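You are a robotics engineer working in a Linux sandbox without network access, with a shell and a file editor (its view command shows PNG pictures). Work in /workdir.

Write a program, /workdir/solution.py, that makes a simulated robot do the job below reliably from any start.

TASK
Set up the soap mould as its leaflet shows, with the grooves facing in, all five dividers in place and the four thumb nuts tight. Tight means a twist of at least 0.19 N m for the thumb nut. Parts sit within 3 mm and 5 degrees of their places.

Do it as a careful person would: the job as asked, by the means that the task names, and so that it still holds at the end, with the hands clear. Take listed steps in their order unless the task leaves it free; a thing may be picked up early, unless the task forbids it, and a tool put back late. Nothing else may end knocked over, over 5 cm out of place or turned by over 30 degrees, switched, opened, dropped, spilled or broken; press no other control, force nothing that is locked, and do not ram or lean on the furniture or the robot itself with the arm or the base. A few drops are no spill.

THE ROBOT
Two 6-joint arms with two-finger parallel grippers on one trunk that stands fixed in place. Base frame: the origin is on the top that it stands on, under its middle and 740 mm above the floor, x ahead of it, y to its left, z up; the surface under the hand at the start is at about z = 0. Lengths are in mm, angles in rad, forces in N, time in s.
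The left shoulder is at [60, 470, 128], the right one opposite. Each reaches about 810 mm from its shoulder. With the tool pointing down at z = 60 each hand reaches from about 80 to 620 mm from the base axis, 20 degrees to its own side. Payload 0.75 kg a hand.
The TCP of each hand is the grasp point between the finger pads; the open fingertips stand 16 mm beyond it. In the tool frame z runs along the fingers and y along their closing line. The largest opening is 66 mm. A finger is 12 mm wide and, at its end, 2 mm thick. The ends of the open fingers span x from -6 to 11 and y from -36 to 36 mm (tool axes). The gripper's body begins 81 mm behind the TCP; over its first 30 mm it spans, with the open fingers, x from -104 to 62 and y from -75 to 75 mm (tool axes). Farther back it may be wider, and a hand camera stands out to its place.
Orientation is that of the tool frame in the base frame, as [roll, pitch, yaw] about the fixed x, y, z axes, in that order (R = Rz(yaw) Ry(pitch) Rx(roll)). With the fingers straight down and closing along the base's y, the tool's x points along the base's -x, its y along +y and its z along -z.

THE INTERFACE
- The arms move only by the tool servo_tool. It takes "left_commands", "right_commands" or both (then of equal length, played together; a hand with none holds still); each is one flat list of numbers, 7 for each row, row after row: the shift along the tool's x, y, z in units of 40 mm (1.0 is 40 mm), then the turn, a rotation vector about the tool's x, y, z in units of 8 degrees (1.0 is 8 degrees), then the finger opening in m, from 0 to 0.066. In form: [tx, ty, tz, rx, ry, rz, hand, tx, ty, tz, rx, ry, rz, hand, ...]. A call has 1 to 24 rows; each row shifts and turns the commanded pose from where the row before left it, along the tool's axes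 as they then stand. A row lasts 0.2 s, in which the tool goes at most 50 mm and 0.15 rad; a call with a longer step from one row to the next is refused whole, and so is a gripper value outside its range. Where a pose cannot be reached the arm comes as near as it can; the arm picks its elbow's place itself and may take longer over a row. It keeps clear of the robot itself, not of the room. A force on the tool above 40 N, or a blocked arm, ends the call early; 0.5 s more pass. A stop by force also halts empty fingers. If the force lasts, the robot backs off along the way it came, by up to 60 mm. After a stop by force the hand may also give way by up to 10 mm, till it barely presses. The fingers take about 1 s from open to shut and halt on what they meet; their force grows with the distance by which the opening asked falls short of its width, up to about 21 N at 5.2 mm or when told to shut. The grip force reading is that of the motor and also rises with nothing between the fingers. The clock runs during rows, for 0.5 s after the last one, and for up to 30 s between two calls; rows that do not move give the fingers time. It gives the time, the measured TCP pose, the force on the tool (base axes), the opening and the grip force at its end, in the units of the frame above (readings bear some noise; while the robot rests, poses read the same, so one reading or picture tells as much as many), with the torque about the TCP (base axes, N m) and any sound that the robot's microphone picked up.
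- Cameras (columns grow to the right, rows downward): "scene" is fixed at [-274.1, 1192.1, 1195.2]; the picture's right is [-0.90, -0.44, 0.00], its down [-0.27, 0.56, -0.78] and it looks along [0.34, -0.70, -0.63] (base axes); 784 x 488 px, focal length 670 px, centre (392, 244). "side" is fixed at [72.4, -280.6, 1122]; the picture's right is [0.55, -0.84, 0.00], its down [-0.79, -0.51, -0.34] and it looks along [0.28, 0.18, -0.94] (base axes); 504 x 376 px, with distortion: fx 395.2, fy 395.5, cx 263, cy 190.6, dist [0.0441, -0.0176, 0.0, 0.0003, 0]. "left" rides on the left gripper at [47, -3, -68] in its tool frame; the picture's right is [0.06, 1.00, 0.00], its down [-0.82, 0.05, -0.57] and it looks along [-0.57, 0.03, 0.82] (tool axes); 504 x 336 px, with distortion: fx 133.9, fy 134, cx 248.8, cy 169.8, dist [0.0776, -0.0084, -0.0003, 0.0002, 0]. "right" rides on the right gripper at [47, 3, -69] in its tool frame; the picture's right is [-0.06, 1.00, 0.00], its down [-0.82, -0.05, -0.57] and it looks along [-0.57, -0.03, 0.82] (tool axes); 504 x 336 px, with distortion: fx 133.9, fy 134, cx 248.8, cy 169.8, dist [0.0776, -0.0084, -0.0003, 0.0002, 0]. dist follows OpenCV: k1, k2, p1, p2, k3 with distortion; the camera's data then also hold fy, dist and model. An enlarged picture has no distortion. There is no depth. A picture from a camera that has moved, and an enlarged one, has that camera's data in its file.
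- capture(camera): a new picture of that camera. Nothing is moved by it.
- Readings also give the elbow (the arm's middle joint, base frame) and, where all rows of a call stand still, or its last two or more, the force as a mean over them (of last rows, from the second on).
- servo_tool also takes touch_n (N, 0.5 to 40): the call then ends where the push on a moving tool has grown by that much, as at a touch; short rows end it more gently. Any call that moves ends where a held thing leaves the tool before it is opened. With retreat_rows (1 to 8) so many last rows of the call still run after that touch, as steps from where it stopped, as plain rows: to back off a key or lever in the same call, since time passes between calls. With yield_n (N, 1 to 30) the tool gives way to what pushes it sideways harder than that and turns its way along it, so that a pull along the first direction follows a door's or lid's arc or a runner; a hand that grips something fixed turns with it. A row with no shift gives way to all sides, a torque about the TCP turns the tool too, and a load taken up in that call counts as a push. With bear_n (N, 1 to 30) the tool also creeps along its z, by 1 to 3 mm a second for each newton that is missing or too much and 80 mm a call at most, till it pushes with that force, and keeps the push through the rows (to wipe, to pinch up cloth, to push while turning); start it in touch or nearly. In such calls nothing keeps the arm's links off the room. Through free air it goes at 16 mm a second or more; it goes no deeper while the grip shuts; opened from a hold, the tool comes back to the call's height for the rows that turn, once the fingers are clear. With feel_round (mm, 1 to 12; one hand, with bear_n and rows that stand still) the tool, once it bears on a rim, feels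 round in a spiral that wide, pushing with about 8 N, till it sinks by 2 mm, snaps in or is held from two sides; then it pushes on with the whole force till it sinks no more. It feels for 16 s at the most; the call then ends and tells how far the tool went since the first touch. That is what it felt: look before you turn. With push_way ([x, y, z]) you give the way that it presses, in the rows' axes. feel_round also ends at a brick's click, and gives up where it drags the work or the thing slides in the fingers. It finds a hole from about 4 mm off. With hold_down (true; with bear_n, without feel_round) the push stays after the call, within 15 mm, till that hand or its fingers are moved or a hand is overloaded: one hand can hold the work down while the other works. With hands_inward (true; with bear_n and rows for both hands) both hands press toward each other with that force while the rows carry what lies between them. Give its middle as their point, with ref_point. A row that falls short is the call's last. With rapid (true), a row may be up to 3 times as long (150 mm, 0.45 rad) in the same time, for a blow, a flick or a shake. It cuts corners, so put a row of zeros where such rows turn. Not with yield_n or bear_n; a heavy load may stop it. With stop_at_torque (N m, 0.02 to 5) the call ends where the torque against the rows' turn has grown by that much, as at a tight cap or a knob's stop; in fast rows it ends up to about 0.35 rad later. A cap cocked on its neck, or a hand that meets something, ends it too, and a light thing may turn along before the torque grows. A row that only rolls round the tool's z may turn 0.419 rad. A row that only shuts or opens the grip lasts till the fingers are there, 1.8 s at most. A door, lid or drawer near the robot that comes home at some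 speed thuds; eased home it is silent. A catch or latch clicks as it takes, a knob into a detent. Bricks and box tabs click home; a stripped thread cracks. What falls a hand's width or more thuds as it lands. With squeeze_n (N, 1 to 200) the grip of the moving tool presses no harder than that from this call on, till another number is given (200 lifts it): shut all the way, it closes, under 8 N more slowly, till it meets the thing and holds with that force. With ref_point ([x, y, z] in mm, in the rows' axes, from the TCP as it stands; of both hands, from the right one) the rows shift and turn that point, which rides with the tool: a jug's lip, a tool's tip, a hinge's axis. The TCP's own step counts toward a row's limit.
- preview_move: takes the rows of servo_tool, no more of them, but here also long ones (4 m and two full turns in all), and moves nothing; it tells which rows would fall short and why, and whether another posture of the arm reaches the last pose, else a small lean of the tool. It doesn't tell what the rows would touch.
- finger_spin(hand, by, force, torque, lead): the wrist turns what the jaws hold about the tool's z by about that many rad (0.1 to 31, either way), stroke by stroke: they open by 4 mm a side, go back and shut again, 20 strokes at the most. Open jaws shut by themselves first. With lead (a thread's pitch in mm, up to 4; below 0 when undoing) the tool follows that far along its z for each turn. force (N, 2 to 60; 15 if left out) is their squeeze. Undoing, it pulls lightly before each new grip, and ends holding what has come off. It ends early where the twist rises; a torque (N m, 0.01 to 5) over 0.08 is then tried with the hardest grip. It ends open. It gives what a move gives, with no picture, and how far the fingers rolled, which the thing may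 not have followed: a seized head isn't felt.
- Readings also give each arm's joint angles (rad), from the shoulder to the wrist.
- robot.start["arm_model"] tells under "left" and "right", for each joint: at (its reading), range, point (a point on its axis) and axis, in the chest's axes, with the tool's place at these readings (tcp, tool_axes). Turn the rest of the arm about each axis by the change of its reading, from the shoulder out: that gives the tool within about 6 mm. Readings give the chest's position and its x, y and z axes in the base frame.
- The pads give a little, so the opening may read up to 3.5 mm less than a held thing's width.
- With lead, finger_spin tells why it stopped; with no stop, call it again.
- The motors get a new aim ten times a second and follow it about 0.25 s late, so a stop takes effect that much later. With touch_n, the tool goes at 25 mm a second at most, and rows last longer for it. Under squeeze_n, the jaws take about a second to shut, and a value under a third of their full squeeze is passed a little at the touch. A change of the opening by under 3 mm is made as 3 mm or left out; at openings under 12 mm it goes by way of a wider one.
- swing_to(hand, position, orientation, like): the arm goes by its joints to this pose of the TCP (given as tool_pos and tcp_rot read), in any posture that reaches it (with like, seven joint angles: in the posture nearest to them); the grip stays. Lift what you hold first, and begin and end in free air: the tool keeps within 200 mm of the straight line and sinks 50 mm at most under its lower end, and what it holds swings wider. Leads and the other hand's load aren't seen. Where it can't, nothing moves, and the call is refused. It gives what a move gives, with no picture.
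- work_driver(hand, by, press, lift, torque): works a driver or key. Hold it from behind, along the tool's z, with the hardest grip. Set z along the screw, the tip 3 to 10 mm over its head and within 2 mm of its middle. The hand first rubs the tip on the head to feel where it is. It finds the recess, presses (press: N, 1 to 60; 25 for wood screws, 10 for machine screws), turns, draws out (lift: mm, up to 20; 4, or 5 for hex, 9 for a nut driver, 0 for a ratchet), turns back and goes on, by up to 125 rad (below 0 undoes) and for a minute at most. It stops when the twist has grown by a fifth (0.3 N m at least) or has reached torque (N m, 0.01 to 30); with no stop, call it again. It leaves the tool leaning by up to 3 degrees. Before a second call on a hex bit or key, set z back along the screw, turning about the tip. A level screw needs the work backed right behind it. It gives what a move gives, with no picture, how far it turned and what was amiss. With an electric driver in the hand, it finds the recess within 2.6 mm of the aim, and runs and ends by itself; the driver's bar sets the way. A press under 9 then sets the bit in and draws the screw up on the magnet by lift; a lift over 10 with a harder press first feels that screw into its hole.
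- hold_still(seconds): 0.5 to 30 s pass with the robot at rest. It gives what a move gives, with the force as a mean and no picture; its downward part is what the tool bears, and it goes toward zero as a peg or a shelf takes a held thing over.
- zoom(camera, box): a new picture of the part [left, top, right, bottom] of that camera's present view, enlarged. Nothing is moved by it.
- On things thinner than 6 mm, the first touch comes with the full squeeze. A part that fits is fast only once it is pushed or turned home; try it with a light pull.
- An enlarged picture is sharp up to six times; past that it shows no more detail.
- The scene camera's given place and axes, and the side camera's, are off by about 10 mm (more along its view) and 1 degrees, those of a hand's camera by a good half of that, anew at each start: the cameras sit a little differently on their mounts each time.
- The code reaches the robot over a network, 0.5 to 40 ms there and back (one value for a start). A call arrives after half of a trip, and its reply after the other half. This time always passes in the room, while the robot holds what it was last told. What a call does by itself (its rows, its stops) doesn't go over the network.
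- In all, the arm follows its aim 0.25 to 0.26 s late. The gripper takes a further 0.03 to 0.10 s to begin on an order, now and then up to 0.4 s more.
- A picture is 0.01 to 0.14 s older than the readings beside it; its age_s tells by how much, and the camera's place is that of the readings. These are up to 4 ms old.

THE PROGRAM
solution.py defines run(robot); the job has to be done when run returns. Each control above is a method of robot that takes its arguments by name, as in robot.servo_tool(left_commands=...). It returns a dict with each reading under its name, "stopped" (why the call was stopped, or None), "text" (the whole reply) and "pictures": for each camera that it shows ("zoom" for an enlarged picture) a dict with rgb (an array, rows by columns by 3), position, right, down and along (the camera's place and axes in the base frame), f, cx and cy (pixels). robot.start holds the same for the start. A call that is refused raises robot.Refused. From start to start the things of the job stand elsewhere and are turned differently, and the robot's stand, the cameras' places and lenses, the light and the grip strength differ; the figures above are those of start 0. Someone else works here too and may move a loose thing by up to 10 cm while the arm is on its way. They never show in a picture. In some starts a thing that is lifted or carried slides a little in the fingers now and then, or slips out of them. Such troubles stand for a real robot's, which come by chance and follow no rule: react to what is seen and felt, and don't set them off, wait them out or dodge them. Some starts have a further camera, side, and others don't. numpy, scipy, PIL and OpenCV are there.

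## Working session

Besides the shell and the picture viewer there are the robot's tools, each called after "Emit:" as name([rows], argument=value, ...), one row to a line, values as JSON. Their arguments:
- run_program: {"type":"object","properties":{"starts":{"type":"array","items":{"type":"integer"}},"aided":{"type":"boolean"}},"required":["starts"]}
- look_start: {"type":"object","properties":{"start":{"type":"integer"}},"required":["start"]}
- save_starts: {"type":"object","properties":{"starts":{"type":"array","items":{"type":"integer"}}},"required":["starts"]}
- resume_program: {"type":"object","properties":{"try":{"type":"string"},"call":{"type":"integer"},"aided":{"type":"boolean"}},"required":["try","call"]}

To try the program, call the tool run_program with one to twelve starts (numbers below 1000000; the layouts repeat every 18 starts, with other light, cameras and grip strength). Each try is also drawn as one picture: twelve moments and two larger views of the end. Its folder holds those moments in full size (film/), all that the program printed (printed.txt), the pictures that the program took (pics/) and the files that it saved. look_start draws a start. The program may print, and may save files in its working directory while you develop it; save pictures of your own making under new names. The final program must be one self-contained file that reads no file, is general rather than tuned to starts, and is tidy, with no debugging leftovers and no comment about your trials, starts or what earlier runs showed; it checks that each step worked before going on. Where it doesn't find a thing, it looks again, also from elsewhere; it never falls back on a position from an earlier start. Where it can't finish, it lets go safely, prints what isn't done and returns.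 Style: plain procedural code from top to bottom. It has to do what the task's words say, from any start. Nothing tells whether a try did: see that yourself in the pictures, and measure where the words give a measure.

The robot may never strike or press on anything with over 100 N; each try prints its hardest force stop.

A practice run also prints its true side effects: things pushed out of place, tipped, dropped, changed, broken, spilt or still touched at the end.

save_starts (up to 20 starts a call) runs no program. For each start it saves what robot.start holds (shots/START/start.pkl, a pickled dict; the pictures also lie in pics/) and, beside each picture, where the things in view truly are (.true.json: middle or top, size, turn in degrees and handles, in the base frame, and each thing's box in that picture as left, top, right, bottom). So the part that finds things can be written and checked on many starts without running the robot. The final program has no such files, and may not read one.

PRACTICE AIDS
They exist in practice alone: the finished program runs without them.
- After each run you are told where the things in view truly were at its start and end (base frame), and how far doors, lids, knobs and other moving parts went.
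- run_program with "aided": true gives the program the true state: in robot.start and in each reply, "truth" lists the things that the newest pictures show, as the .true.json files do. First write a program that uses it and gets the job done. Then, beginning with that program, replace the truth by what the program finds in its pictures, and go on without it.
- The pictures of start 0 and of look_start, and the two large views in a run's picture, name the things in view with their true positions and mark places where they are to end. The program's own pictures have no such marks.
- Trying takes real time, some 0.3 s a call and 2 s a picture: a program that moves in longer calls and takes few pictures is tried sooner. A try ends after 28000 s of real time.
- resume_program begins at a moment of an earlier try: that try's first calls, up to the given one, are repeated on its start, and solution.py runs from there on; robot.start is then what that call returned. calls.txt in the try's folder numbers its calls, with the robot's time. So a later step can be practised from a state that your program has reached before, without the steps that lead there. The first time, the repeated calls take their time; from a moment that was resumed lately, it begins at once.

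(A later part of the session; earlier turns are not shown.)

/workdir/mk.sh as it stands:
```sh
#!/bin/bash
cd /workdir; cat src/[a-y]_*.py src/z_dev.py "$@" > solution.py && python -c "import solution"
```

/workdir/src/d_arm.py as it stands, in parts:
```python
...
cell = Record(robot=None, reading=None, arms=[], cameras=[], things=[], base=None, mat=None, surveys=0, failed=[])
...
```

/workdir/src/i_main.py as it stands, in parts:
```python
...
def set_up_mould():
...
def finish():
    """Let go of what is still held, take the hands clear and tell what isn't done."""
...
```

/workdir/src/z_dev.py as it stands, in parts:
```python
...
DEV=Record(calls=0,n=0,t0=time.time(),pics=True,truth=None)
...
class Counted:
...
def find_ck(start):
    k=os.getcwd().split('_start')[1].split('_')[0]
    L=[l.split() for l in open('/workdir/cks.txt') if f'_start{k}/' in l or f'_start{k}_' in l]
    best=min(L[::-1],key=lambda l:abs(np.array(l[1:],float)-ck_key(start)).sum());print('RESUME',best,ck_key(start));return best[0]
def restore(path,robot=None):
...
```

```bash
cd /workdir; ls shots | sort -n | tr '\n' ' '; echo; for d in $(ls shots | sort -n); do if ! ls shots/$d/pics | grep -q side; then echo "no side: $d"; fi; done; ls runs | tail -30 | tr '\n' ' '; du -sh runs; df -h /workdir | tail -1; cat src/z_dev.py | head -100; cat sm.sh
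```

```text
0 1 2 3 4 5 6 7 8 9 10 11 12 13 14 15 16 17 
021_start26 022_start26 023_start27 023_start28 023_start29 023_start30 023_start31 023_start32 023_start33 023_start34 023_start35 024_start19 024_start20 024_start23 024_start24 024_start28 024_start31 024_start32 024_start34 025_start28 025_start32 026_start36 026_start37 026_start38 026_start41 026_start42 026_start46 026_start49 026_start50 026_start52 18G	runs
/dev/vda        252G   20G   62G  24% /

# ---------------------------------------------------------------- dev
import pickle,os,time,sys
np.set_printoptions(precision=2,suppress=True,linewidth=170)
DEV=Record(calls=0,n=0,t0=time.time(),pics=True,truth=None)
def draw(view,things,blockers=None,k=1.0,balls=False):
    im=cv2.resize(np.clip(view.rgb*min(2,110/view.rgb.mean()),0,255).astype(np.uint8)[...,::-1],None,fx=k,fy=k,interpolation=cv2.INTER_CUBIC)
    for t in things:
        for sh in t.shapes:
            s=seen_edges(view,t,sh,blockers if blockers is not None else cell.things)
            for p,r in zip(s.uv,s.rim):
                cv2.circle(im,tuple(np.round(((p+.5)*k-.5)*16).astype(int)),9,(0,255,0) if r else (255,0,255),-1,cv2.LINE_AA,4)
    if balls:
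        u,v=np.meshgrid(np.arange(0,view.size[0],6),np.arange(0,view.size[1],6));uv=np.c_[u.ravel(),v.ravel()]
        h=hidden(view,apply(world(view.frame),np.c_[(uv-view.centre)/view.f,np.ones(len(uv))]*3000),[])
        for p in uv[h]: cv2.circle(im,tuple((p*k).astype(int)),1,(0,0,255),-1)
    return im
def stack(ims,cols):
    h=max(i.shape[0] for i in ims);w=max(i.shape[1] for i in ims);rows=-(-len(ims)//cols);M=np.zeros((h*rows,w*cols,3),np.uint8)
    for k,i in enumerate(ims):M[k//cols*h:k//cols*h+i.shape[0],k%cols*w:k%cols*w+i.shape[1]]=i
    return M
U=np.r_[1,1,1,DEG,DEG,DEG]
def show(tag,arm,views,things,part=None):
    DEV.n+=1
    txt=f"[{DEV.n} c{DEV.calls}] {tag} "+' '.join(f"{t.kind}:{t.match:.2f}/{t.shown}" for t in things if t.shown and (t.place is None or t.match<.2))
    if arm: txt+=f" {arm.name} d{(to_vec(inv(arm.frame.mean)@arm.frame.T)/U).round(1)}"
    if part: txt+=f" part d{(to_vec(inv(part.frame.mean)@part.frame.T)/U).round(1)}"
    print(txt)
    if DEV.pics:
        os.makedirs('o',exist_ok=True)
        cv2.imwrite(f'o/{DEV.n:03d}.jpg',stack([draw(v,things,k=620/v.size[0]) for v in views[:6]],min(len(views),3) if len(views)!=4 else 2),[cv2.IMWRITE_JPEG_QUALITY,88])
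class Counted:
    def __init__(s,robot): sys.stdout=open('log.txt','w',buffering=1);s.r=robot;s.start=robot.start;s.Refused=robot.Refused
    def __getattr__(s,n):
        f=getattr(s.r,n)
        def g(**k):
            r=f(**k);DEV.calls+=1
            if r.get('truth'): DEV.truth=r['truth']
            return r
        return g
def pack(views): return [Record(**{**vars(v),'rgb':v.rgb.astype(np.float16)}) for v in views]
def unpack(views): return [Record(**{**vars(v),'rgb':v.rgb.astype(np.float32)}) for v in views]
def checkpoint(name,**extra):
    note_reading(cell.robot.hold_still(seconds=0.5))
    state={k:v for k,v in vars(cell).items() if k!='robot'};f=os.path.abspath(f'ck_{DEV.calls}.pkl')
    pickle.dump(dict(cell=state,calls=DEV.calls,n=DEV.n,name=name,**extra),open(f,'wb'));print('CHECKPOINT',name,'call',DEV.calls,'t',cell.reading['clock'],'real',round(time.time()-DEV.t0),'cpu',round(time.process_time()))
    open('/workdir/cks.txt','a').write(f+' '+' '.join(map(str,ck_key(cell.reading)))+'\n')
def ck_key(r): return [r['clock'],*r['left_tool_pos'],*r['right_tool_pos']]
def find_ck(start):
    k=os.getcwd().split('_start')[1].split('_')[0]
    L=[l.split() for l in open('/workdir/cks.txt') if f'_start{k}/' in l or f'_start{k}_' in l]
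    best=min(L[::-1],key=lambda l:abs(np.array(l[1:],float)-ck_key(start)).sum());print('RESUME',best,ck_key(start));return best[0]
def restore(path,robot=None):
    d=pickle.load(open(path,'rb'));vars(cell).update(d['cell']);cell.robot=robot;DEV.calls=d['calls'];DEV.n=d['n']
    for t in cell.things:
        t.shapes=SHAPES[t.kind];t.examined=getattr(t,"examined",False)
        if hasattr(t,'goal'):
            t.place=None
            if t.goal is not None: t.place=new_place(JOB[t.kind][t.goal],'goal',0,t.goal);t.frame.parent=cell.things[0].frame
            del t.goal
    cell.base,cell.mat=cell.things[:2]
    return d
NAME={'long mould wall':'long wall','short mould wall':'short wall','clamp bar':'bar','mould lid':'lid','thumb nut':'nut'}
def truth(i):
    import glob,json
    T={}
    for f in glob.glob(f'/workdir/shots/{i%18}/pics/*.true.json'):
        for t in json.load(open(f))['things']: T[(t['name'],tuple(t['centre']))]=t
    y0=[t['centre'][1] for t in T.values() if t['name']=='long divider'][0]+300
    return [(NAME.get(t['name'],t['name']),pose(np.array(t['centre'])-(313,y0,0),turn(Z*t['yaw']*DEG)),t['tilt']) for k,t in sorted(T.items())]
def add_truth(i):
    for k,T,t in truth(i):
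        if t>10 and k!='nut': T=T@pose(R=turn(t*DEG*X))
        cell.things.append(new_thing(k,T))
def desc(leg):
    arm,g,p=leg;T=world(p.frame);pad=apply(g.T,PAD);z=g.T[:3,2]
    return f"{arm.name[0]}[x{pad[0]:.0f} l{np.degrees(np.arccos(np.clip(-z[2],-1,1))):.0f}]>{p.use}({T[0,3]:.0f},{T[1,3]:.0f},{T[2,3]:.0f} y{np.degrees(np.arctan2(T[1,0],T[0,0])):.0f} t{tilt(T)/DEG:.0f})"
def start_no(): return int(os.getcwd().split('_start')[1].split('_')[0])
def true_things():
    y0=[0,0,0,0,-100,-100,0,-50,0,-100,0,50,0,0,0,0,-100,-100][start_no()%18]-5-100*(start_no()%18==0)
    return [(NAME.get(t['name'],t['name']),np.array(t['centre'])-(313,y0,0),t['yaw'],t['tilt']) for t in DEV.truth or []]
def true_of(part):
    c=[e for e in true_things() if e[0]==part.kind]
    if not c: return 'no truth'
    F=world(part.frame);k,p,y,t=min(c,key=lambda e:norm(e[1]-F[:3,3]))
    return f"truth {p} y{y:.0f} t{t} est-truth {(F[:3,3]-p).round(1)} y{np.degrees(np.arctan2(F[1,0],F[0,0])):.1f} t{tilt(F)/DEG:.1f}"
def compare():
    for p in loose_parts(JOB):
        s=true_of(p)
        if s!='no truth' and min(norm(e[1]-world(p.frame)[:3,3]) for e in true_things() if e[0]==p.kind)>4: print('  COMPARE',p.kind,round(p.match,2),s)
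    print('  missing',[k for k in JOB if missing(k)])
#!/bin/bash
# sm.sh RUN : events of each start
for d in /workdir/runs/$1_start*; do echo "=== ${d##*/} $(ls $d/pics | grep -c side | sed 's/^0$/noside/;s/^[0-9]*$//') $(grep END $d/log.txt) grip $(grep -m1 closed $d/log.txt | awk '{print $3}')"; grep -E "LOST|CHANGED|STOPPED|gone|COMPARE|missing \['|Not done|Twists|refused" $d/log.txt | grep -v "torque grew" | cut -c1-170; done
```

Emit:
save_starts(starts=[1001,2503,7777,12345,20002,33334,45679,56780,99991,123456,234567,345678,456789,567891,678912,789123,891234,912345,999998,500001])

```text
shots/1001: start.pkl, pics/000_scene.true.json, pics/000_right.true.json, pics/000_left.true.json, pics/000_side.true.json
shots/2503: start.pkl, pics/000_scene.true.json, pics/000_right.true.json, pics/000_left.true.json, pics/000_side.true.json
shots/7777: start.pkl, pics/000_scene.true.json, pics/000_right.true.json, pics/000_left.true.json, pics/000_side.true.json
shots/12345: start.pkl, pics/000_scene.true.json, pics/000_right.true.json, pics/000_left.true.json, pics/000_side.true.json
shots/20002: start.pkl, pics/000_scene.true.json, pics/000_right.true.json, pics/000_left.true.json, pics/000_side.true.json
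shots/33334: start.pkl, pics/000_scene.true.json, pics/000_right.true.json, pics/000_left.true.json, pics/000_side.true.json
shots/45679: start.pkl, pics/000_scene.true.json, pics/000_right.true.json, pics/000_left.true.json, pics/000_side.true.json
shots/56780: start.pkl, pics/000_scene.true.json, pics/000_right.true.json, pics/000_left.true.json, pics/000_side.true.json
shots/99991: start.pkl, pics/000_scene.true.json, pics/000_right.true.json, pics/000_left.true.json, pics/000_side.true.json
shots/123456: start.pkl, pics/000_scene.true.json, pics/000_right.true.json, pics/000_left.true.json, pics/000_side.true.json
shots/234567: start.pkl, pics/000_scene.true.json, pics/000_right.true.json, pics/000_left.true.json, pics/000_side.true.json
shots/345678: start.pkl, pics/000_scene.true.json, pics/000_right.true.json, pics/000_left.true.json, pics/000_side.true.json
shots/456789: start.pkl, pics/000_scene.true.json, pics/000_right.true.json, pics/000_left.true.json, pics/000_side.true.json
shots/567891: start.pkl, pics/000_scene.true.json, pics/000_right.true.json, pics/000_left.true.json, pics/000_side.true.json
shots/678912: start.pkl, pics/000_scene.true.json, pics/000_right.true.json, pics/000_left.true.json, pics/000_side.true.json
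shots/789123: start.pkl, pics/000_scene.true.json, pics/000_right.true.json, pics/000_left.true.json, pics/000_side.true.json
shots/891234: start.pkl, pics/000_scene.true.json, pics/000_right.true.json, pics/000_left.true.json, pics/000_side.true.json
shots/912345: start.pkl, pics/000_scene.true.json, pics/000_right.true.json, pics/000_left.true.json, pics/000_side.true.json
shots/999998: start.pkl, pics/000_scene.true.json, pics/000_right.true.json, pics/000_left.true.json, pics/000_side.true.json
shots/500001: start.pkl, pics/000_scene.true.json, pics/000_right.true.json, pics/000_left.true.json, pics/000_side.true.json
```

```bash
cd /workdir; cat > main_noside.py <<'EOF'
_run=run
def run(robot):
    robot=Counted(robot)
    robot.start={**robot.start,'pictures':{k:v for k,v in robot.start['pictures'].items() if k!='side'}}
    try:
        if robot.start['clock']>1:
            restore(find_ck(robot.start),robot);set_up_mould();finish()
        else: _run(robot)
    finally:
        print('END call',DEV.calls,'t',cell.reading['clock'],'real',round(time.time()-DEV.t0),'cpu',round(time.process_time()))
EOF
./mk.sh main_noside.py
```

```text
(no output)
```

Emit:
run_program(starts=[39,40,43,44,45,47,48,51,53], aided=true)

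```text
start 39: the program ran to its end; ended at 2288 s after 1777 calls; force stops 0; side effects: none; picture: runs/028_start39/film.png
truly, at the start (base frame, mm): long mould wall middle [460.0, -5.0, 30.0], turned -90.0 degrees; short mould wall middle [319.0, -183.0, 35.0], turned 176.0 degrees; long divider middle [460.0, -305.0, 26.0], turned -90.0 degrees; clamp bar middle [248.0, 194.0, 16.0], turned -159.0 degrees; long mould wall middle [518.0, -5.0, 30.0], turned 90.0 degrees; short mould wall middle [345.0, -479.0, 13.0], turned -7.0 degrees; long divider middle [518.0, -305.0, 26.0], turned -90.0 degrees; clamp bar middle [461.0, 293.0, 16.0], turned -90.0 degrees; short divider middle [310.0, -295.0, 26.0], turned 0.0 degrees; short divider middle [310.0, -347.0, 26.0], turned 0.0 degrees; short divider middle [310.0, -399.0, 26.0], turned 0.0 degrees; mould lid middle [288.0, 367.0, 32.0], turned -180.0 degrees; thumb nut middle [530.0, 380.0, 18.0], turned -90.0 degrees; thumb nut middle [550.0, 318.0, 18.0], turned 127.0 degrees; thumb nut middle [562.0, 445.0, 10.0], turned 163.0 degrees; thumb nut middle [545.0, 202.0, 18.0], turned -176.0 degrees
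truly, at the end (base frame, mm): long mould wall middle [226.0, -1.0, 47.0], turned -93.0 degrees; short mould wall middle [296.0, -118.0, 52.0], turned -3.0 degrees; long divider middle [278.0, -3.0, 43.0], turned -92.0 degrees; clamp bar middle [376.0, -7.0, 83.0], turned 88.0 degrees; long mould wall middle [376.0, -7.0, 47.0], turned 87.0 degrees; short mould wall middle [306.0, 111.0, 52.0], turned 177.0 degrees; long divider middle [324.0, -5.0, 43.0], turned -92.0 degrees; clamp bar middle [226.0, 1.0, 83.0], turned 87.0 degrees; short divider middle [299.0, -58.0, 43.0], turned 177.0 degrees; short divider middle [303.0, 50.0, 43.0], turned -3.0 degrees; short divider middle [300.0, -3.0, 43.0], turned -2.0 degrees; mould lid middle [301.0, -2.0, 83.0], turned -93.0 degrees; thumb nut middle [231.0, 114.0, 97.0], turned 82.0 degrees; thumb nut middle [381.0, 107.0, 97.0], turned -168.0 degrees; thumb nut middle [371.0, -121.0, 97.0], turned -147.0 degrees; thumb nut middle [221.0, -114.0, 97.0], turned -19.0 degrees

start 40: the program ran to its end; ended at 2135 s after 1744 calls; force stops 0; side effects: none; picture: runs/028_start40/film.png
truly, at the start (base frame, mm): long mould wall middle [460.0, -105.0, 30.0], turned -90.0 degrees; short mould wall middle [240.0, -271.0, 35.0], turned 0.0 degrees; long divider middle [460.0, -405.0, 26.0], turned -90.0 degrees; clamp bar middle [425.0, 190.0, 16.0], turned -90.0 degrees; long mould wall middle [518.0, -105.0, 30.0], turned 90.0 degrees; short mould wall middle [220.0, -318.0, 35.0], turned -1.0 degrees; long divider middle [518.0, -405.0, 26.0], turned -90.0 degrees; clamp bar middle [475.0, 190.0, 16.0], turned -90.0 degrees; short divider middle [310.0, -395.0, 26.0], turned 0.0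 degrees; short divider middle [310.0, -447.0, 26.0], turned 0.0 degrees; short divider middle [310.0, -499.0, 26.0], turned 0.0 degrees; mould lid middle [227.0, 219.0, 32.0], turned 155.0 degrees; thumb nut middle [439.0, 345.0, 10.0], turned 25.0 degrees; thumb nut middle [544.0, 272.0, 18.0], turned 11.0 degrees; thumb nut middle [583.0, 178.0, 8.0], turned 46.0 degrees; thumb nut middle [525.0, 59.0, 18.0], turned 125.0 degrees
truly, at the end (base frame, mm): long mould wall middle [226.0, -108.0, 47.0], turned -91.0 degrees; short mould wall middle [304.0, 5.0, 52.0], turned 179.0 degrees; long divider middle [278.0, -109.0, 43.0], turned -91.0 degrees; clamp bar middle [376.0, -111.0, 83.0], turned -92.0 degrees; long mould wall middle [377.0, -112.0, 47.0], turned 89.0 degrees; short mould wall middle [298.0, -224.0, 52.0], turned -1.0 degrees; long divider middle [324.0, -110.0, 43.0], turned -91.0 degrees; clamp bar middle [226.0, -108.0, 83.0], turned -92.0 degrees; short divider middle [300.0, -164.0, 43.0], turned -1.0 degrees; short divider middle [302.0, -55.0, 43.0], turned -2.0 degrees; short divider middle [301.0, -110.0, 43.0], turned -1.0 degrees; mould lid middle [302.0, -110.0, 83.0], turned -91.0 degrees; thumb nut middle [379.0, 3.0, 97.0], turned 29.0 degrees; thumb nut middle [229.0, 6.0, 97.0], turned -176.0 degrees; thumb nut middle [224.0, -222.0, 97.0], turned 166.0 degrees; thumb nut middle [374.0, -225.0, 97.0], turned 11.0 degrees

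start 43: the program ran to its end; ended at 2026 s after 1594 calls; force stops 0; side effects: none; picture: runs/028_start43/film.png
truly, at the start (base frame, mm): long mould wall middle [460.0, -55.0, 30.0], turned -90.0 degrees; short mould wall middle [303.0, -233.0, 35.0], turned -180.0 degrees; long divider middle [460.0, -355.0, 26.0], turned -90.0 degrees; clamp bar middle [425.0, 240.0, 16.0], turned -90.0 degrees; long mould wall middle [536.0, -43.0, 30.0], turned 88.0 degrees; short mould wall middle [303.0, -283.0, 35.0], turned 0.0 degrees; long divider middle [518.0, -355.0, 26.0], turned -90.0 degrees; clamp bar middle [475.0, 240.0, 16.0], turned -90.0 degrees; short divider middle [310.0, -345.0, 26.0], turned 0.0 degrees; short divider middle [310.0, -397.0, 26.0], turned 0.0 degrees; short divider middle [310.0, -449.0, 26.0], turned 0.0 degrees; mould lid middle [262.0, 303.0, 32.0], turned -114.0 degrees; thumb nut middle [513.0, 292.0, 18.0], turned 27.0 degrees; thumb nut middle [302.0, 138.0, 18.0], turned 157.0 degrees; thumb nut middle [557.0, 201.0, 18.0], turned 100.0 degrees; thumb nut middle [530.0, 150.0, 18.0], turned -90.0 degrees
truly, at the end (base frame, mm): long mould wall middle [233.0, -49.0, 47.0], turned -92.0 degrees; short mould wall middle [313.0, 62.0, 52.0], turned 178.0 degrees; long divider middle [331.0, -54.0, 43.0], turned 87.0 degrees; clamp bar middle [383.0, -56.0, 83.0], turned -93.0 degrees; long mould wall middle [384.0, -56.0, 47.0], turned 88.0 degrees; short mould wall middle [303.0, -167.0, 52.0], turned -2.0 degrees; long divider middle [285.0, -52.0, 43.0], turned -93.0 degrees; clamp bar middle [233.0, -50.0, 83.0], turned -92.0 degrees; short divider middle [306.0, -107.0, 43.0], turned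 178.0 degrees; short divider middle [311.0, 2.0, 43.0], turned -3.0 degrees; short divider middle [308.0, -53.0, 43.0], turned -2.0 degrees; mould lid middle [309.0, -52.0, 83.0], turned 88.0 degrees; thumb nut middle [238.0, 64.0, 97.0], turned 11.0 degrees; thumb nut middle [388.0, 58.0, 97.0], turned 82.0 degrees; thumb nut middle [379.0, -170.0, 97.0], turned 0.0 degrees; thumb nut middle [229.0, -164.0, 97.0], turned 1.0 degrees

start 44: the program ran to its end; ended at 2292 s after 1792 calls; force stops 0; side effects: none; picture: runs/028_start44/film.png
truly, at the start (base frame, mm): long mould wall middle [460.0, -5.0, 30.0], turned -90.0 degrees; short mould wall middle [303.0, -183.0, 35.0], turned -180.0 degrees; long divider middle [460.0, -305.0, 26.0], turned -90.0 degrees; clamp bar middle [425.0, 290.0, 16.0], turned -90.0 degrees; long mould wall middle [496.0, -15.0, 30.0], turned 89.0 degrees; short mould wall middle [342.0, -255.0, 35.0], turned 3.0 degrees; long divider middle [518.0, -305.0, 26.0], turned -90.0 degrees; clamp bar middle [475.0, 290.0, 16.0], turned -90.0 degrees; short divider middle [310.0, -295.0, 26.0], turned 0.0 degrees; short divider middle [310.0, -347.0, 26.0], turned 0.0 degrees; short divider middle [310.0, -399.0, 26.0], turned 0.0 degrees; mould lid middle [259.0, 317.0, 32.0], turned -131.0 degrees; thumb nut middle [564.0, 459.0, 8.0], turned -106.0 degrees; thumb nut middle [563.0, 316.0, 18.0], turned 4.0 degrees; thumb nut middle [530.0, 260.0, 18.0], turned -90.0 degrees; thumb nut middle [538.0, 114.0, 18.0], turned -176.0 degrees
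truly, at the end (base frame, mm): long mould wall middle [231.0, -1.0, 47.0], turned -92.0 degrees; short mould wall middle [309.0, 112.0, 52.0], turned 178.0 degrees; long divider middle [284.0, -2.0, 43.0], turned -91.0 degrees; clamp bar middle [380.0, -5.0, 83.0], turned -92.0 degrees; long mould wall middle [381.0, -4.0, 47.0], turned 89.0 degrees; short mould wall middle [303.0, -117.0, 52.0], turned -1.0 degrees; long divider middle [330.0, -3.0, 43.0], turned -91.0 degrees; clamp bar middle [230.0, 0.0, 83.0], turned 88.0 degrees; short divider middle [305.0, -57.0, 43.0], turned -1.0 degrees; short divider middle [306.0, -3.0, 43.0], turned 179.0 degrees; short divider middle [308.0, 52.0, 43.0], turned 179.0 degrees; mould lid middle [306.0, -1.0, 83.0], turned 88.0 degrees; thumb nut middle [233.0, 113.0, 97.0], turned -35.0 degrees; thumb nut middle [378.0, -118.0, 97.0], turned 111.0 degrees; thumb nut middle [383.0, 110.0, 97.0], turned 36.0 degrees; thumb nut middle [228.0, -114.0, 97.0], turned -130.0 degrees

start 45: the program ran to its end; ended at 2197 s after 1718 calls; force stops 0; side effects: none; picture: runs/028_start45/film.png
truly, at the start (base frame, mm): long mould wall middle [460.0, -105.0, 30.0], turned -90.0 degrees; short mould wall middle [303.0, -283.0, 35.0], turned 180.0 degrees; long divider middle [460.0, -405.0, 26.0], turned -90.0 degrees; clamp bar middle [425.0, 190.0, 16.0], turned -90.0 degrees; long mould wall middle [518.0, -105.0, 30.0], turned 90.0 degrees; short mould wall middle [211.0, -387.0, 35.0], turned -87.0 degrees; long divider middle [518.0, -405.0, 26.0], turned -90.0 degrees; clamp bar middle [475.0, 190.0, 16.0], turned -90.0 degrees; short divider middle [310.0, -395.0, 26.0], turned 0.0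 degrees; short divider middle [310.0, -447.0, 26.0], turned 0.0 degrees; short divider middle [310.0, -499.0, 26.0], turned 0.0 degrees; mould lid middle [237.0, 180.0, 32.0], turned 149.0 degrees; thumb nut middle [426.0, 345.0, 10.0], turned -22.0 degrees; thumb nut middle [557.0, 326.0, 18.0], turned 92.0 degrees; thumb nut middle [536.0, 265.0, 18.0], turned 14.0 degrees; thumb nut middle [532.0, 73.0, 18.0], turned 155.0 degrees
truly, at the end (base frame, mm): long mould wall middle [379.0, -110.0, 47.0], turned 87.0 degrees; short mould wall middle [308.0, 9.0, 52.0], turned 177.0 degrees; long divider middle [280.0, -105.0, 43.0], turned -93.0 degrees; clamp bar middle [379.0, -110.0, 83.0], turned -93.0 degrees; long mould wall middle [228.0, -101.0, 47.0], turned -93.0 degrees; short mould wall middle [298.0, -220.0, 52.0], turned -3.0 degrees; long divider middle [326.0, -107.0, 43.0], turned -93.0 degrees; clamp bar middle [228.0, -101.0, 83.0], turned -93.0 degrees; short divider middle [301.0, -160.0, 43.0], turned 177.0 degrees; short divider middle [303.0, -106.0, 43.0], turned 177.0 degrees; short divider middle [305.0, -51.0, 43.0], turned -3.0 degrees; mould lid middle [303.0, -105.0, 83.0], turned -92.0 degrees; thumb nut middle [373.0, -223.0, 97.0], turned -12.0 degrees; thumb nut middle [384.0, 4.0, 97.0], turned -69.0 degrees; thumb nut middle [234.0, 12.0, 97.0], turned 55.0 degrees; thumb nut middle [223.0, -216.0, 97.0], turned -41.0 degrees

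start 47: the program ran to its end; ended at 2302 s after 1866 calls; force stops 0; side effects: none; picture: runs/028_start47/film.png
truly, at the start (base frame, mm): long mould wall middle [460.0, 45.0, 30.0], turned -90.0 degrees; short mould wall middle [303.0, -133.0, 35.0], turned -180.0 degrees; long divider middle [460.0, -255.0, 26.0], turned -90.0 degrees; clamp bar middle [425.0, 340.0, 16.0], turned -90.0 degrees; long mould wall middle [518.0, 45.0, 30.0], turned 90.0 degrees; short mould wall middle [351.0, -188.0, 35.0], turned 6.0 degrees; long divider middle [518.0, -255.0, 26.0], turned -90.0 degrees; clamp bar middle [475.0, 340.0, 16.0], turned -90.0 degrees; short divider middle [310.0, -245.0, 26.0], turned 0.0 degrees; short divider middle [310.0, -297.0, 26.0], turned 0.0 degrees; short divider middle [310.0, -349.0, 26.0], turned 0.0 degrees; mould lid middle [276.0, 371.0, 32.0], turned -18.0 degrees; thumb nut middle [576.0, 323.0, 10.0], turned 179.0 degrees; thumb nut middle [530.0, 370.0, 18.0], turned -90.0 degrees; thumb nut middle [551.0, 460.0, 18.0], turned -151.0 degrees; thumb nut middle [530.0, 250.0, 18.0], turned -90.0 degrees
truly, at the end (base frame, mm): long mould wall middle [232.0, 50.0, 47.0], turned -90.0 degrees; short mould wall middle [308.0, 165.0, 52.0], turned 180.0 degrees; long divider middle [330.0, 49.0, 43.0], turned 90.0 degrees; clamp bar middle [382.0, 49.0, 83.0], turned -90.0 degrees; long mould wall middle [383.0, 49.0, 47.0], turned 90.0 degrees; short mould wall middle [306.0, -64.0, 52.0], turned 0.0 degrees; long divider middle [284.0, 50.0, 43.0], turned -90.0 degrees; clamp bar middle [232.0, 51.0, 83.0], turned 90.0 degrees; short divider middle [307.0, 50.0, 43.0], turned 0.0 degrees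; short divider middle [306.0, -4.0, 43.0], turned 0.0 degrees; short divider middle [308.0, 104.0, 43.0], turned 180.0 degrees; mould lid middle [306.0, 51.0, 83.0], turned 90.0 degrees; thumb nut middle [382.0, -64.0, 97.0], turned -176.0 degrees; thumb nut middle [383.0, 164.0, 97.0], turned 20.0 degrees; thumb nut middle [233.0, 165.0, 97.0], turned -81.0 degrees; thumb nut middle [232.0, -63.0, 97.0], turned 143.0 degrees

start 48: the program ran to its end; ended at 2375 s after 1922 calls; force stops 0; side effects: none; picture: runs/028_start48/film.png
truly, at the start (base frame, mm): long mould wall middle [460.0, -5.0, 30.0], turned -90.0 degrees; short mould wall middle [275.0, -184.0, 35.0], turned -1.0 degrees; long divider middle [460.0, -305.0, 26.0], turned -90.0 degrees; clamp bar middle [437.0, 316.0, 16.0], turned 93.0 degrees; long mould wall middle [522.0, 18.0, 30.0], turned -103.0 degrees; short mould wall middle [303.0, -233.0, 35.0], turned 0.0 degrees; long divider middle [518.0, -305.0, 26.0], turned -90.0 degrees; clamp bar middle [475.0, 290.0, 16.0], turned -90.0 degrees; short divider middle [310.0, -295.0, 26.0], turned 0.0 degrees; short divider middle [310.0, -347.0, 26.0], turned 0.0 degrees; short divider middle [310.0, -399.0, 26.0], turned 0.0 degrees; mould lid middle [272.0, 307.0, 32.0], turned 101.0 degrees; thumb nut middle [523.0, 431.0, 18.0], turned 8.0 degrees; thumb nut middle [530.0, 320.0, 18.0], turned -90.0 degrees; thumb nut middle [580.0, 281.0, 8.0], turned 98.0 degrees; thumb nut middle [530.0, 200.0, 18.0], turned -90.0 degrees
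truly, at the end (base frame, mm): long mould wall middle [232.0, -6.0, 47.0], turned -89.0 degrees; short mould wall middle [306.0, 109.0, 52.0], turned -179.0 degrees; long divider middle [284.0, -6.0, 43.0], turned -90.0 degrees; clamp bar middle [382.0, -6.0, 83.0], turned 90.0 degrees; long mould wall middle [383.0, -5.0, 47.0], turned 91.0 degrees; short mould wall middle [308.0, -120.0, 52.0], turned 1.0 degrees; long divider middle [330.0, -5.0, 43.0], turned -90.0 degrees; clamp bar middle [232.0, -6.0, 83.0], turned 90.0 degrees; short divider middle [307.0, -60.0, 43.0], turned 1.0 degrees; short divider middle [308.0, 49.0, 43.0], turned 1.0 degrees; short divider middle [307.0, -6.0, 43.0], turned 1.0 degrees; mould lid middle [308.0, -5.0, 83.0], turned 91.0 degrees; thumb nut middle [381.0, 109.0, 97.0], turned -177.0 degrees; thumb nut middle [231.0, 107.0, 97.0], turned -9.0 degrees; thumb nut middle [233.0, -121.0, 97.0], turned 115.0 degrees; thumb nut middle [383.0, -119.0, 97.0], turned 120.0 degrees

start 51: the program ran to its end; ended at 2212 s after 1749 calls; force stops 0; side effects: none; picture: runs/028_start51/film.png
truly, at the start (base frame, mm): long mould wall middle [460.0, -5.0, 30.0], turned -90.0 degrees; short mould wall middle [315.0, -168.0, 35.0], turned 6.0 degrees; long divider middle [460.0, -305.0, 26.0], turned -90.0 degrees; clamp bar middle [425.0, 290.0, 16.0], turned -90.0 degrees; long mould wall middle [491.0, -221.0, 30.0], turned -89.0 degrees; short mould wall middle [339.0, -441.0, 35.0], turned 1.0 degrees; long divider middle [518.0, -305.0, 26.0], turned -90.0 degrees; clamp bar middle [475.0, 446.0, 15.0], turned -94.0 degrees; short divider middle [310.0, -295.0, 26.0], turned 0.0 degrees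; short divider middle [310.0, -347.0, 26.0], turned 0.0 degrees; short divider middle [310.0, -399.0, 26.0], turned 0.0 degrees; mould lid middle [252.0, 302.0, 32.0], turned -11.0 degrees; thumb nut middle [530.0, 380.0, 18.0], turned -90.0 degrees; thumb nut middle [377.0, 162.0, 18.0], turned 147.0 degrees; thumb nut middle [588.0, 259.0, 8.0], turned -180.0 degrees; thumb nut middle [530.0, 200.0, 18.0], turned -90.0 degrees
truly, at the end (base frame, mm): long mould wall middle [387.0, -4.0, 47.0], turned 90.0 degrees; short mould wall middle [311.0, 110.0, 52.0], turned -180.0 degrees; long divider middle [334.0, -4.0, 43.0], turned -90.0 degrees; clamp bar middle [235.0, -4.0, 83.0], turned 90.0 degrees; long mould wall middle [235.0, -4.0, 47.0], turned -90.0 degrees; short mould wall middle [310.0, -119.0, 52.0], turned 0.0 degrees; long divider middle [288.0, -4.0, 43.0], turned -90.0 degrees; clamp bar middle [385.0, -5.0, 83.0], turned 90.0 degrees; short divider middle [310.0, -58.0, 43.0], turned -180.0 degrees; short divider middle [312.0, 50.0, 43.0], turned 0.0 degrees; short divider middle [310.0, -4.0, 43.0], turned 0.0 degrees; mould lid middle [312.0, -3.0, 83.0], turned -90.0 degrees; thumb nut middle [236.0, 109.0, 97.0], turned 93.0 degrees; thumb nut middle [386.0, 109.0, 97.0], turned 45.0 degrees; thumb nut middle [236.0, -119.0, 97.0], turned -58.0 degrees; thumb nut middle [386.0, -119.0, 97.0], turned 126.0 degrees

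start 53: the program ran to its end; ended at 2236 s after 1803 calls; force stops 0; side effects: none; picture: runs/028_start53/film.png
truly, at the start (base frame, mm): long mould wall middle [460.0, -105.0, 30.0], turned -90.0 degrees; short mould wall middle [303.0, -283.0, 35.0], turned -180.0 degrees; long divider middle [460.0, -405.0, 26.0], turned -90.0 degrees; clamp bar middle [425.0, 190.0, 16.0], turned -90.0 degrees; long mould wall middle [518.0, -105.0, 30.0], turned 90.0 degrees; short mould wall middle [413.0, -581.0, 8.0], turned 9.0 degrees; long divider middle [518.0, -405.0, 26.0], turned -90.0 degrees; clamp bar middle [475.0, 190.0, 16.0], turned -90.0 degrees; short divider middle [310.0, -395.0, 26.0], turned 0.0 degrees; short divider middle [310.0, -447.0, 26.0], turned 0.0 degrees; short divider middle [310.0, -499.0, 26.0], turned 0.0 degrees; mould lid middle [212.0, 224.0, 32.0], turned 1.0 degrees; thumb nut middle [530.0, 280.0, 18.0], turned -90.0 degrees; thumb nut middle [389.0, 84.0, 18.0], turned 83.0 degrees; thumb nut middle [551.0, 325.0, 18.0], turned 85.0 degrees; thumb nut middle [522.0, 46.0, 18.0], turned 10.0 degrees
truly, at the end (base frame, mm): long mould wall middle [231.0, -110.0, 47.0], turned -90.0 degrees; short mould wall middle [306.0, -224.0, 52.0], turned 1.0 degrees; long divider middle [328.0, -109.0, 43.0], turned -90.0 degrees; clamp bar middle [381.0, -110.0, 83.0], turned -89.0 degrees; long mould wall middle [381.0, -109.0, 47.0], turned 90.0 degrees; short mould wall middle [305.0, 4.0, 52.0], turned -179.0 degrees; long divider middle [282.0, -109.0, 43.0], turned -90.0 degrees; clamp bar middle [230.0, -110.0, 83.0], turned -90.0 degrees; short divider middle [305.0, -164.0, 43.0], turned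 0.0 degrees; short divider middle [305.0, -110.0, 43.0], turned 0.0 degrees; short divider middle [306.0, -55.0, 43.0], turned -180.0 degrees; mould lid middle [306.0, -111.0, 83.0], turned 90.0 degrees; thumb nut middle [380.0, 5.0, 97.0], turned -123.0 degrees; thumb nut middle [382.0, -223.0, 97.0], turned -174.0 degrees; thumb nut middle [230.0, 4.0, 97.0], turned -113.0 degrees; thumb nut middle [232.0, -224.0, 97.0], turned 125.0 degrees
```

```bash
cd /workdir; ./sm.sh 028; grep -c -E "MISSED|FLIPPED" runs/028_*/log.txt
```

```text
=== 028_start39  END call 1777 t 2288.4 real 6433 cpu 209 grip 26.0
  COMPARE nut 0.39 truth [237. 323.  18.] y127 t0 est-truth [-2.   1.6  3.6] y-0.2 t7.3
  COMPARE nut 0.33 truth [249. 450.  10.] y163 t20 est-truth [-2.4  0.7  3.6] y0.3 t19.6
Twists of the nuts, N m: 0.32 0.31 0.28 0.28
=== 028_start40  END call 1744 t 2134.9 real 5740 cpu 211 grip 24.8
   LOST nut
Twists of the nuts, N m: 0.28 0.30 0.31 0.26
=== 028_start43  END call 1594 t 2025.8 real 5639 cpu 190 grip 27.1
Twists of the nuts, N m: 0.29 0.34 0.35 0.32
=== 028_start44  END call 1792 t 2292.4 real 6383 cpu 190 grip 21.9
   LOST bar
Twists of the nuts, N m: 0.27 0.24 0.27 0.27
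=== 028_start45  END call 1718 t 2196.8 real 5910 cpu 208 grip 33.0
  COMPARE nut 0.47 truth [244. 431.  18.] y92 t0 est-truth [-0.8  1.3  3.8] y-0.0 t0.4
   LOST nut
Twists of the nuts, N m: 0.33 0.30 0.36 0.41
=== 028_start47  END call 1866 t 2302.1 real 6323 cpu 200 grip 19.8
   STOPPED stopped in row 2 (left hand): the held thing left the tool; the commanded pose is now the measured one [-5.3, 16.2, -3.9] [ -83.15 -112.76  122.84]
Twists of the nuts, N m: 0.23 0.23 0.23 0.30
=== 028_start48  END call 1922 t 2375.3 real 6299 cpu 257 grip 33.0
   LOST long divider
  COMPARE long divider 0.39 truth [-23.   8.  68.] y-90 t13 est-truth [  9.2 -26.5 -24.6] y82.5 t0.8
   CHANGED 20.581778317851768 0.249291407850521 truth [-23.   8.  68.] y-90 t13 est-truth [ -1.4 -29.5  -7.3] y90.6 t11.0
   LOST long divider
  gone nut [267.77 286.72   6.67] 0.15630780330463587
  missing ['nut']
Twists of the nuts, N m: 0.30 0.39 0.38 0.28
=== 028_start51  END call 1749 t 2212.2 real 5871 cpu 202 grip 22.3
Twists of the nuts, N m: 0.28 0.31 0.28 0.32
=== 028_start53  END call 1803 t 2236.5 real 6050 cpu 206 grip 20.5
   STOPPED stopped in row 7 (right hand): the held thing left the tool; the commanded pose is now the measured one [-0.1, -1.1, -0.8] [ 146.12 -311.96   82.76]
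   LOST long divider
   STOPPED stopped in row 4 (left hand): the held thing left the tool; the commanded pose is now the measured one [0.7, -2.6, 1.6] [-107.09  323.89  145.92]
   LOST lid
   STOPPED stopped in row 9 (left hand): the held thing left the tool; the commanded pose is now the measured one [-0.4, 1.6, -1.0] [-85.09 118.82 116.34]
Twists of the nuts, N m: 0.25 0.28 0.30 0.32
runs/028_start39/log.txt:0
runs/028_start40/log.txt:0
runs/028_start43/log.txt:0
runs/028_start44/log.txt:0
runs/028_start45/log.txt:0
runs/028_start47/log.txt:0
runs/028_start48/log.txt:0
runs/028_start51/log.txt:0
runs/028_start53/log.txt:1
```

View /workdir/runs/028_start53/film.png

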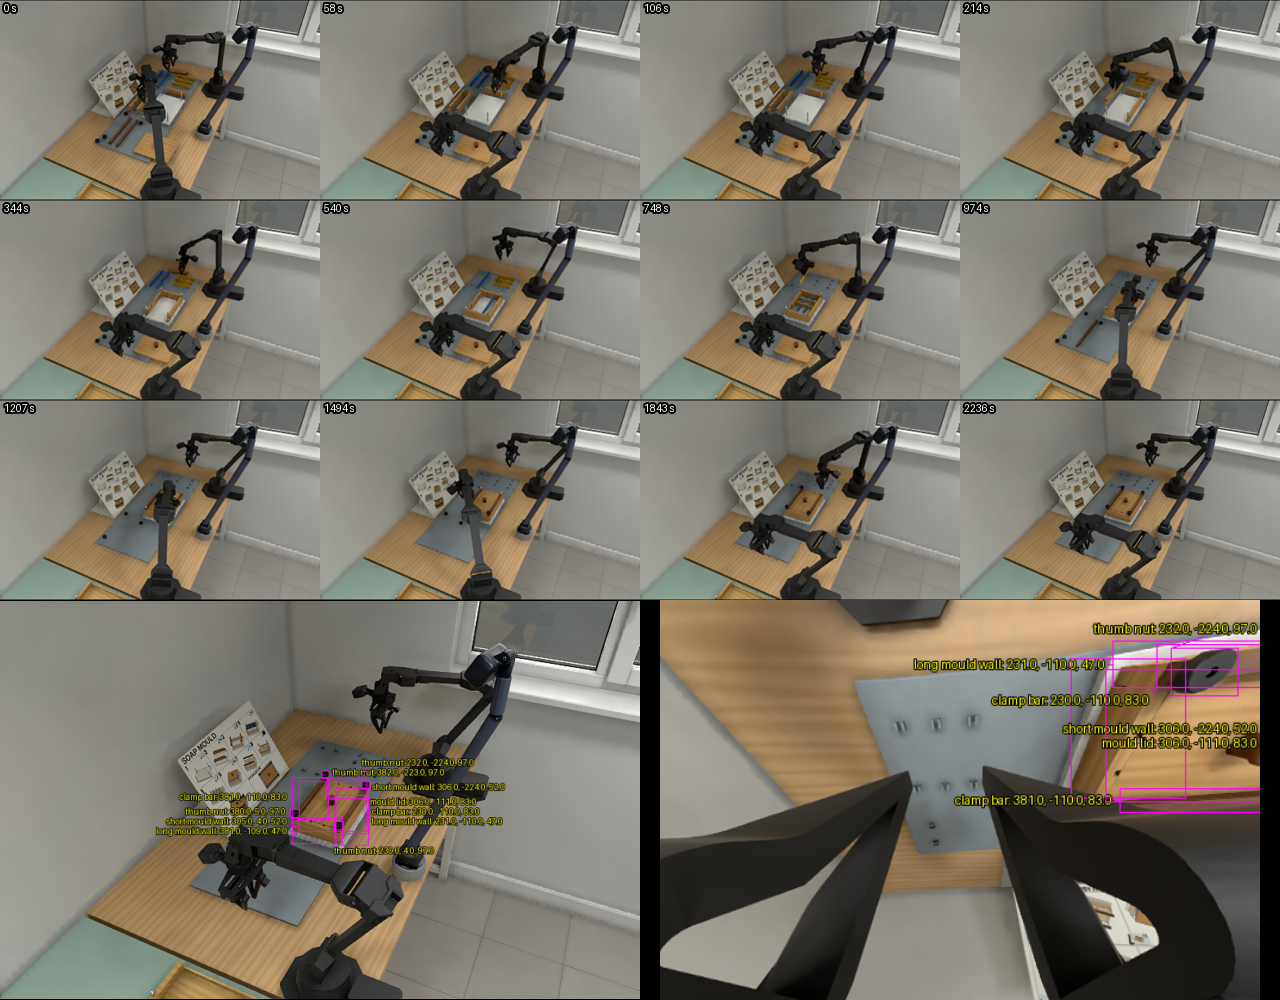

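```bash
cd /workdir; grep -n -B14 -A16 "STOPPED stopped in row 2 (left hand): the held" runs/028_start47/log.txt | cut -c1-200
```

```text
954-   nut 0.7 in hand [ 2.5 -0.3 18. ] truth [ 70. 119.  97.] y21 t0 est-truth [-0.4 -0.5  0.7] y0.4 t0.1
955-   TWIST 0.232 [0.12 0.14 0.13 0.12] [0.07 0.07 0.15 0.2  0.22 0.25 0.22] [ 70.33 115.1  117.46]
956-      move [-0.5  0.7 -3.3] 0.15 
957-[253 c1692] inspect mat:0.59/144 base:0.37/331 lid:0.18/262 long wall:0.15/41 left d[-0.2 -0.3 -0.2 -0.  -0.  -0.1] part d[-0.1  0.1  0.7  0.  -0.1  0. ]
958-      travel [-1.6  0.2 -1.1] 0.59 
959-[254 c1697] inspect mat:0.44/360 base:0.57/145 short wall:0.18/260 left d[0.  0.2 0.4 0.3 0.1 0.2] part d[ 0.2 -0.1 -0.5  0.2  0.2  0. ]
960-      move [-0.  -0.6 -3.7] 0.36 
961-      move [ 1.1 -0.7 -0.1] 0.17 
962-[255 c1701] inspect mat:0.53/103 base:0.75/55 short wall:0.09/116 left d[ 0.1 -0.3  0.3  0.  -0.   0. ] part d[ 0.5  0.1 -0.6  0.1  0.2 -0. ]
963-   nut 1.1 in hand [ 3.6  0.8 16. ] truth [ -80. -110.   97.] y145 t0 est-truth [0.2 0.1 1. ] y0.2 t0.2
964-   TWIST 0.231 [0.12 0.14 0.12 0.1 ] [0.05 0.1  0.17 0.24 0.25 0.21] [ -79.32 -112.46  113.77]
965-[256 c1718] inspect mat:0.57/126 base:0.73/51 short wall:0.07/162 left d[-0.4 -0.3  0.4  0.3  0.   0. ] part d[ 0.5  0.  -0.2  0.   0.1  0. ]
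966-      move [0.1 1.2 0.4] 0.23 
967-   nut 0.9 in hand [ 2.8 -0.2 18. ] truth [ -81. -109.   97.] y144 t0 est-truth [-0.1 -0.5  0.8] y0.0 t0.1
968:   STOPPED stopped in row 2 (left hand): the held thing left the tool; the commanded pose is now the measured one [-5.3, 16.2, -3.9] [ -83.15 -112.76  122.84]
969-   TWIST 0.014 [0.12 0.1  0.14 0.08] [ 0.04  0.01 -0.04 -0.16] [ -82.65 -113.56  122.56]
970-[257 c1735] inspect mat:0.55/123 base:0.38/287 lid:0.14/119 left d[-0.6  0.2 -0.1 -0.   0.  -0.1] part d[ 0.6  0.1  0.9 -0.2  0.2  0. ]
971-      move [-0.3 -0.8 -4.9] 0.24 
972-      move [-1.1 -0.   0.3] 0.2 
973-   nut 1.8 in hand [ 0.1  0.5 21.3] truth [ -81. -109.   97.] y144 t0 est-truth [-0.2 -0.5  1.7] y-0.2 t0.2
974-[258 c1746] inspect mat:0.51/126 base:0.37/277 lid:0.13/87 left d[-0.5  0.3 -0.4 -0.   0.1  0. ] part d[ 0.7  0.1  0.1 -0.2  0.2 -0. ]
975-      move [ 1.5  0.5 -0.1] 0.16 
976-   nut 1.9 in hand [-0.9  0.4 13.3] truth [ -81. -109.   97.] y144 t0 est-truth [ 0.1 -0.8  1.8] y-0.2 t0.2
977-   STOPPED stopped in row 4 (left hand): the torque grew by the amount asked; the commanded pose is now the measured one [-1.8, 8.2, -2.3] [ -80.84 -110.22  111.74]
978-[259 c1756] inspect mat:0.51/74 base:0.37/241 lid:0.15/164 left d[0.1 0.3 0.1 0.1 0.  0. ] part d[ 0.5  0.  -0.4 -0.2  0.2  0. ]
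979-      move [-1.  -0.  -2.8] 0.42 
980-   nut 1.4 in hand [ 2.9 -0.7 12.4] truth [ -81. -109.   97.] y144 t0 est-truth [-0.2 -0.8  1.4] y-0.2 t0.3
981-   TWIST 0.182 [0.1  0.09 0.13 0.12] [0.18 0.15 0.17 0.1  0.15 0.11 0.08 0.04 0.04 0.07 0.1  0.2 ] [ -77.92 -106.29  114.76]
982-[260 c1780] inspect mat:0.37/221 base:0.43/268 lid:0.19/101 short wall:0.16/5 left d[ 0.4  0.4  0.1  0.2 -0.1  0. ] part d[ 0.1  0.3 -0.1 -0.2  0.2 -0. ]
983-   nut 1.4 in hand [ 2.6 -0.1 14.1] truth [ -82. -108.   97.] y144 t0 est-truth [-0.  -1.4  1.3] y-0.3 t0.3
984-   TWIST 0.233 [0.13 0.11 0.07 0.12] [0.28 0.22 0.2  0.17] [ -80.01 -109.15  114.82]
```

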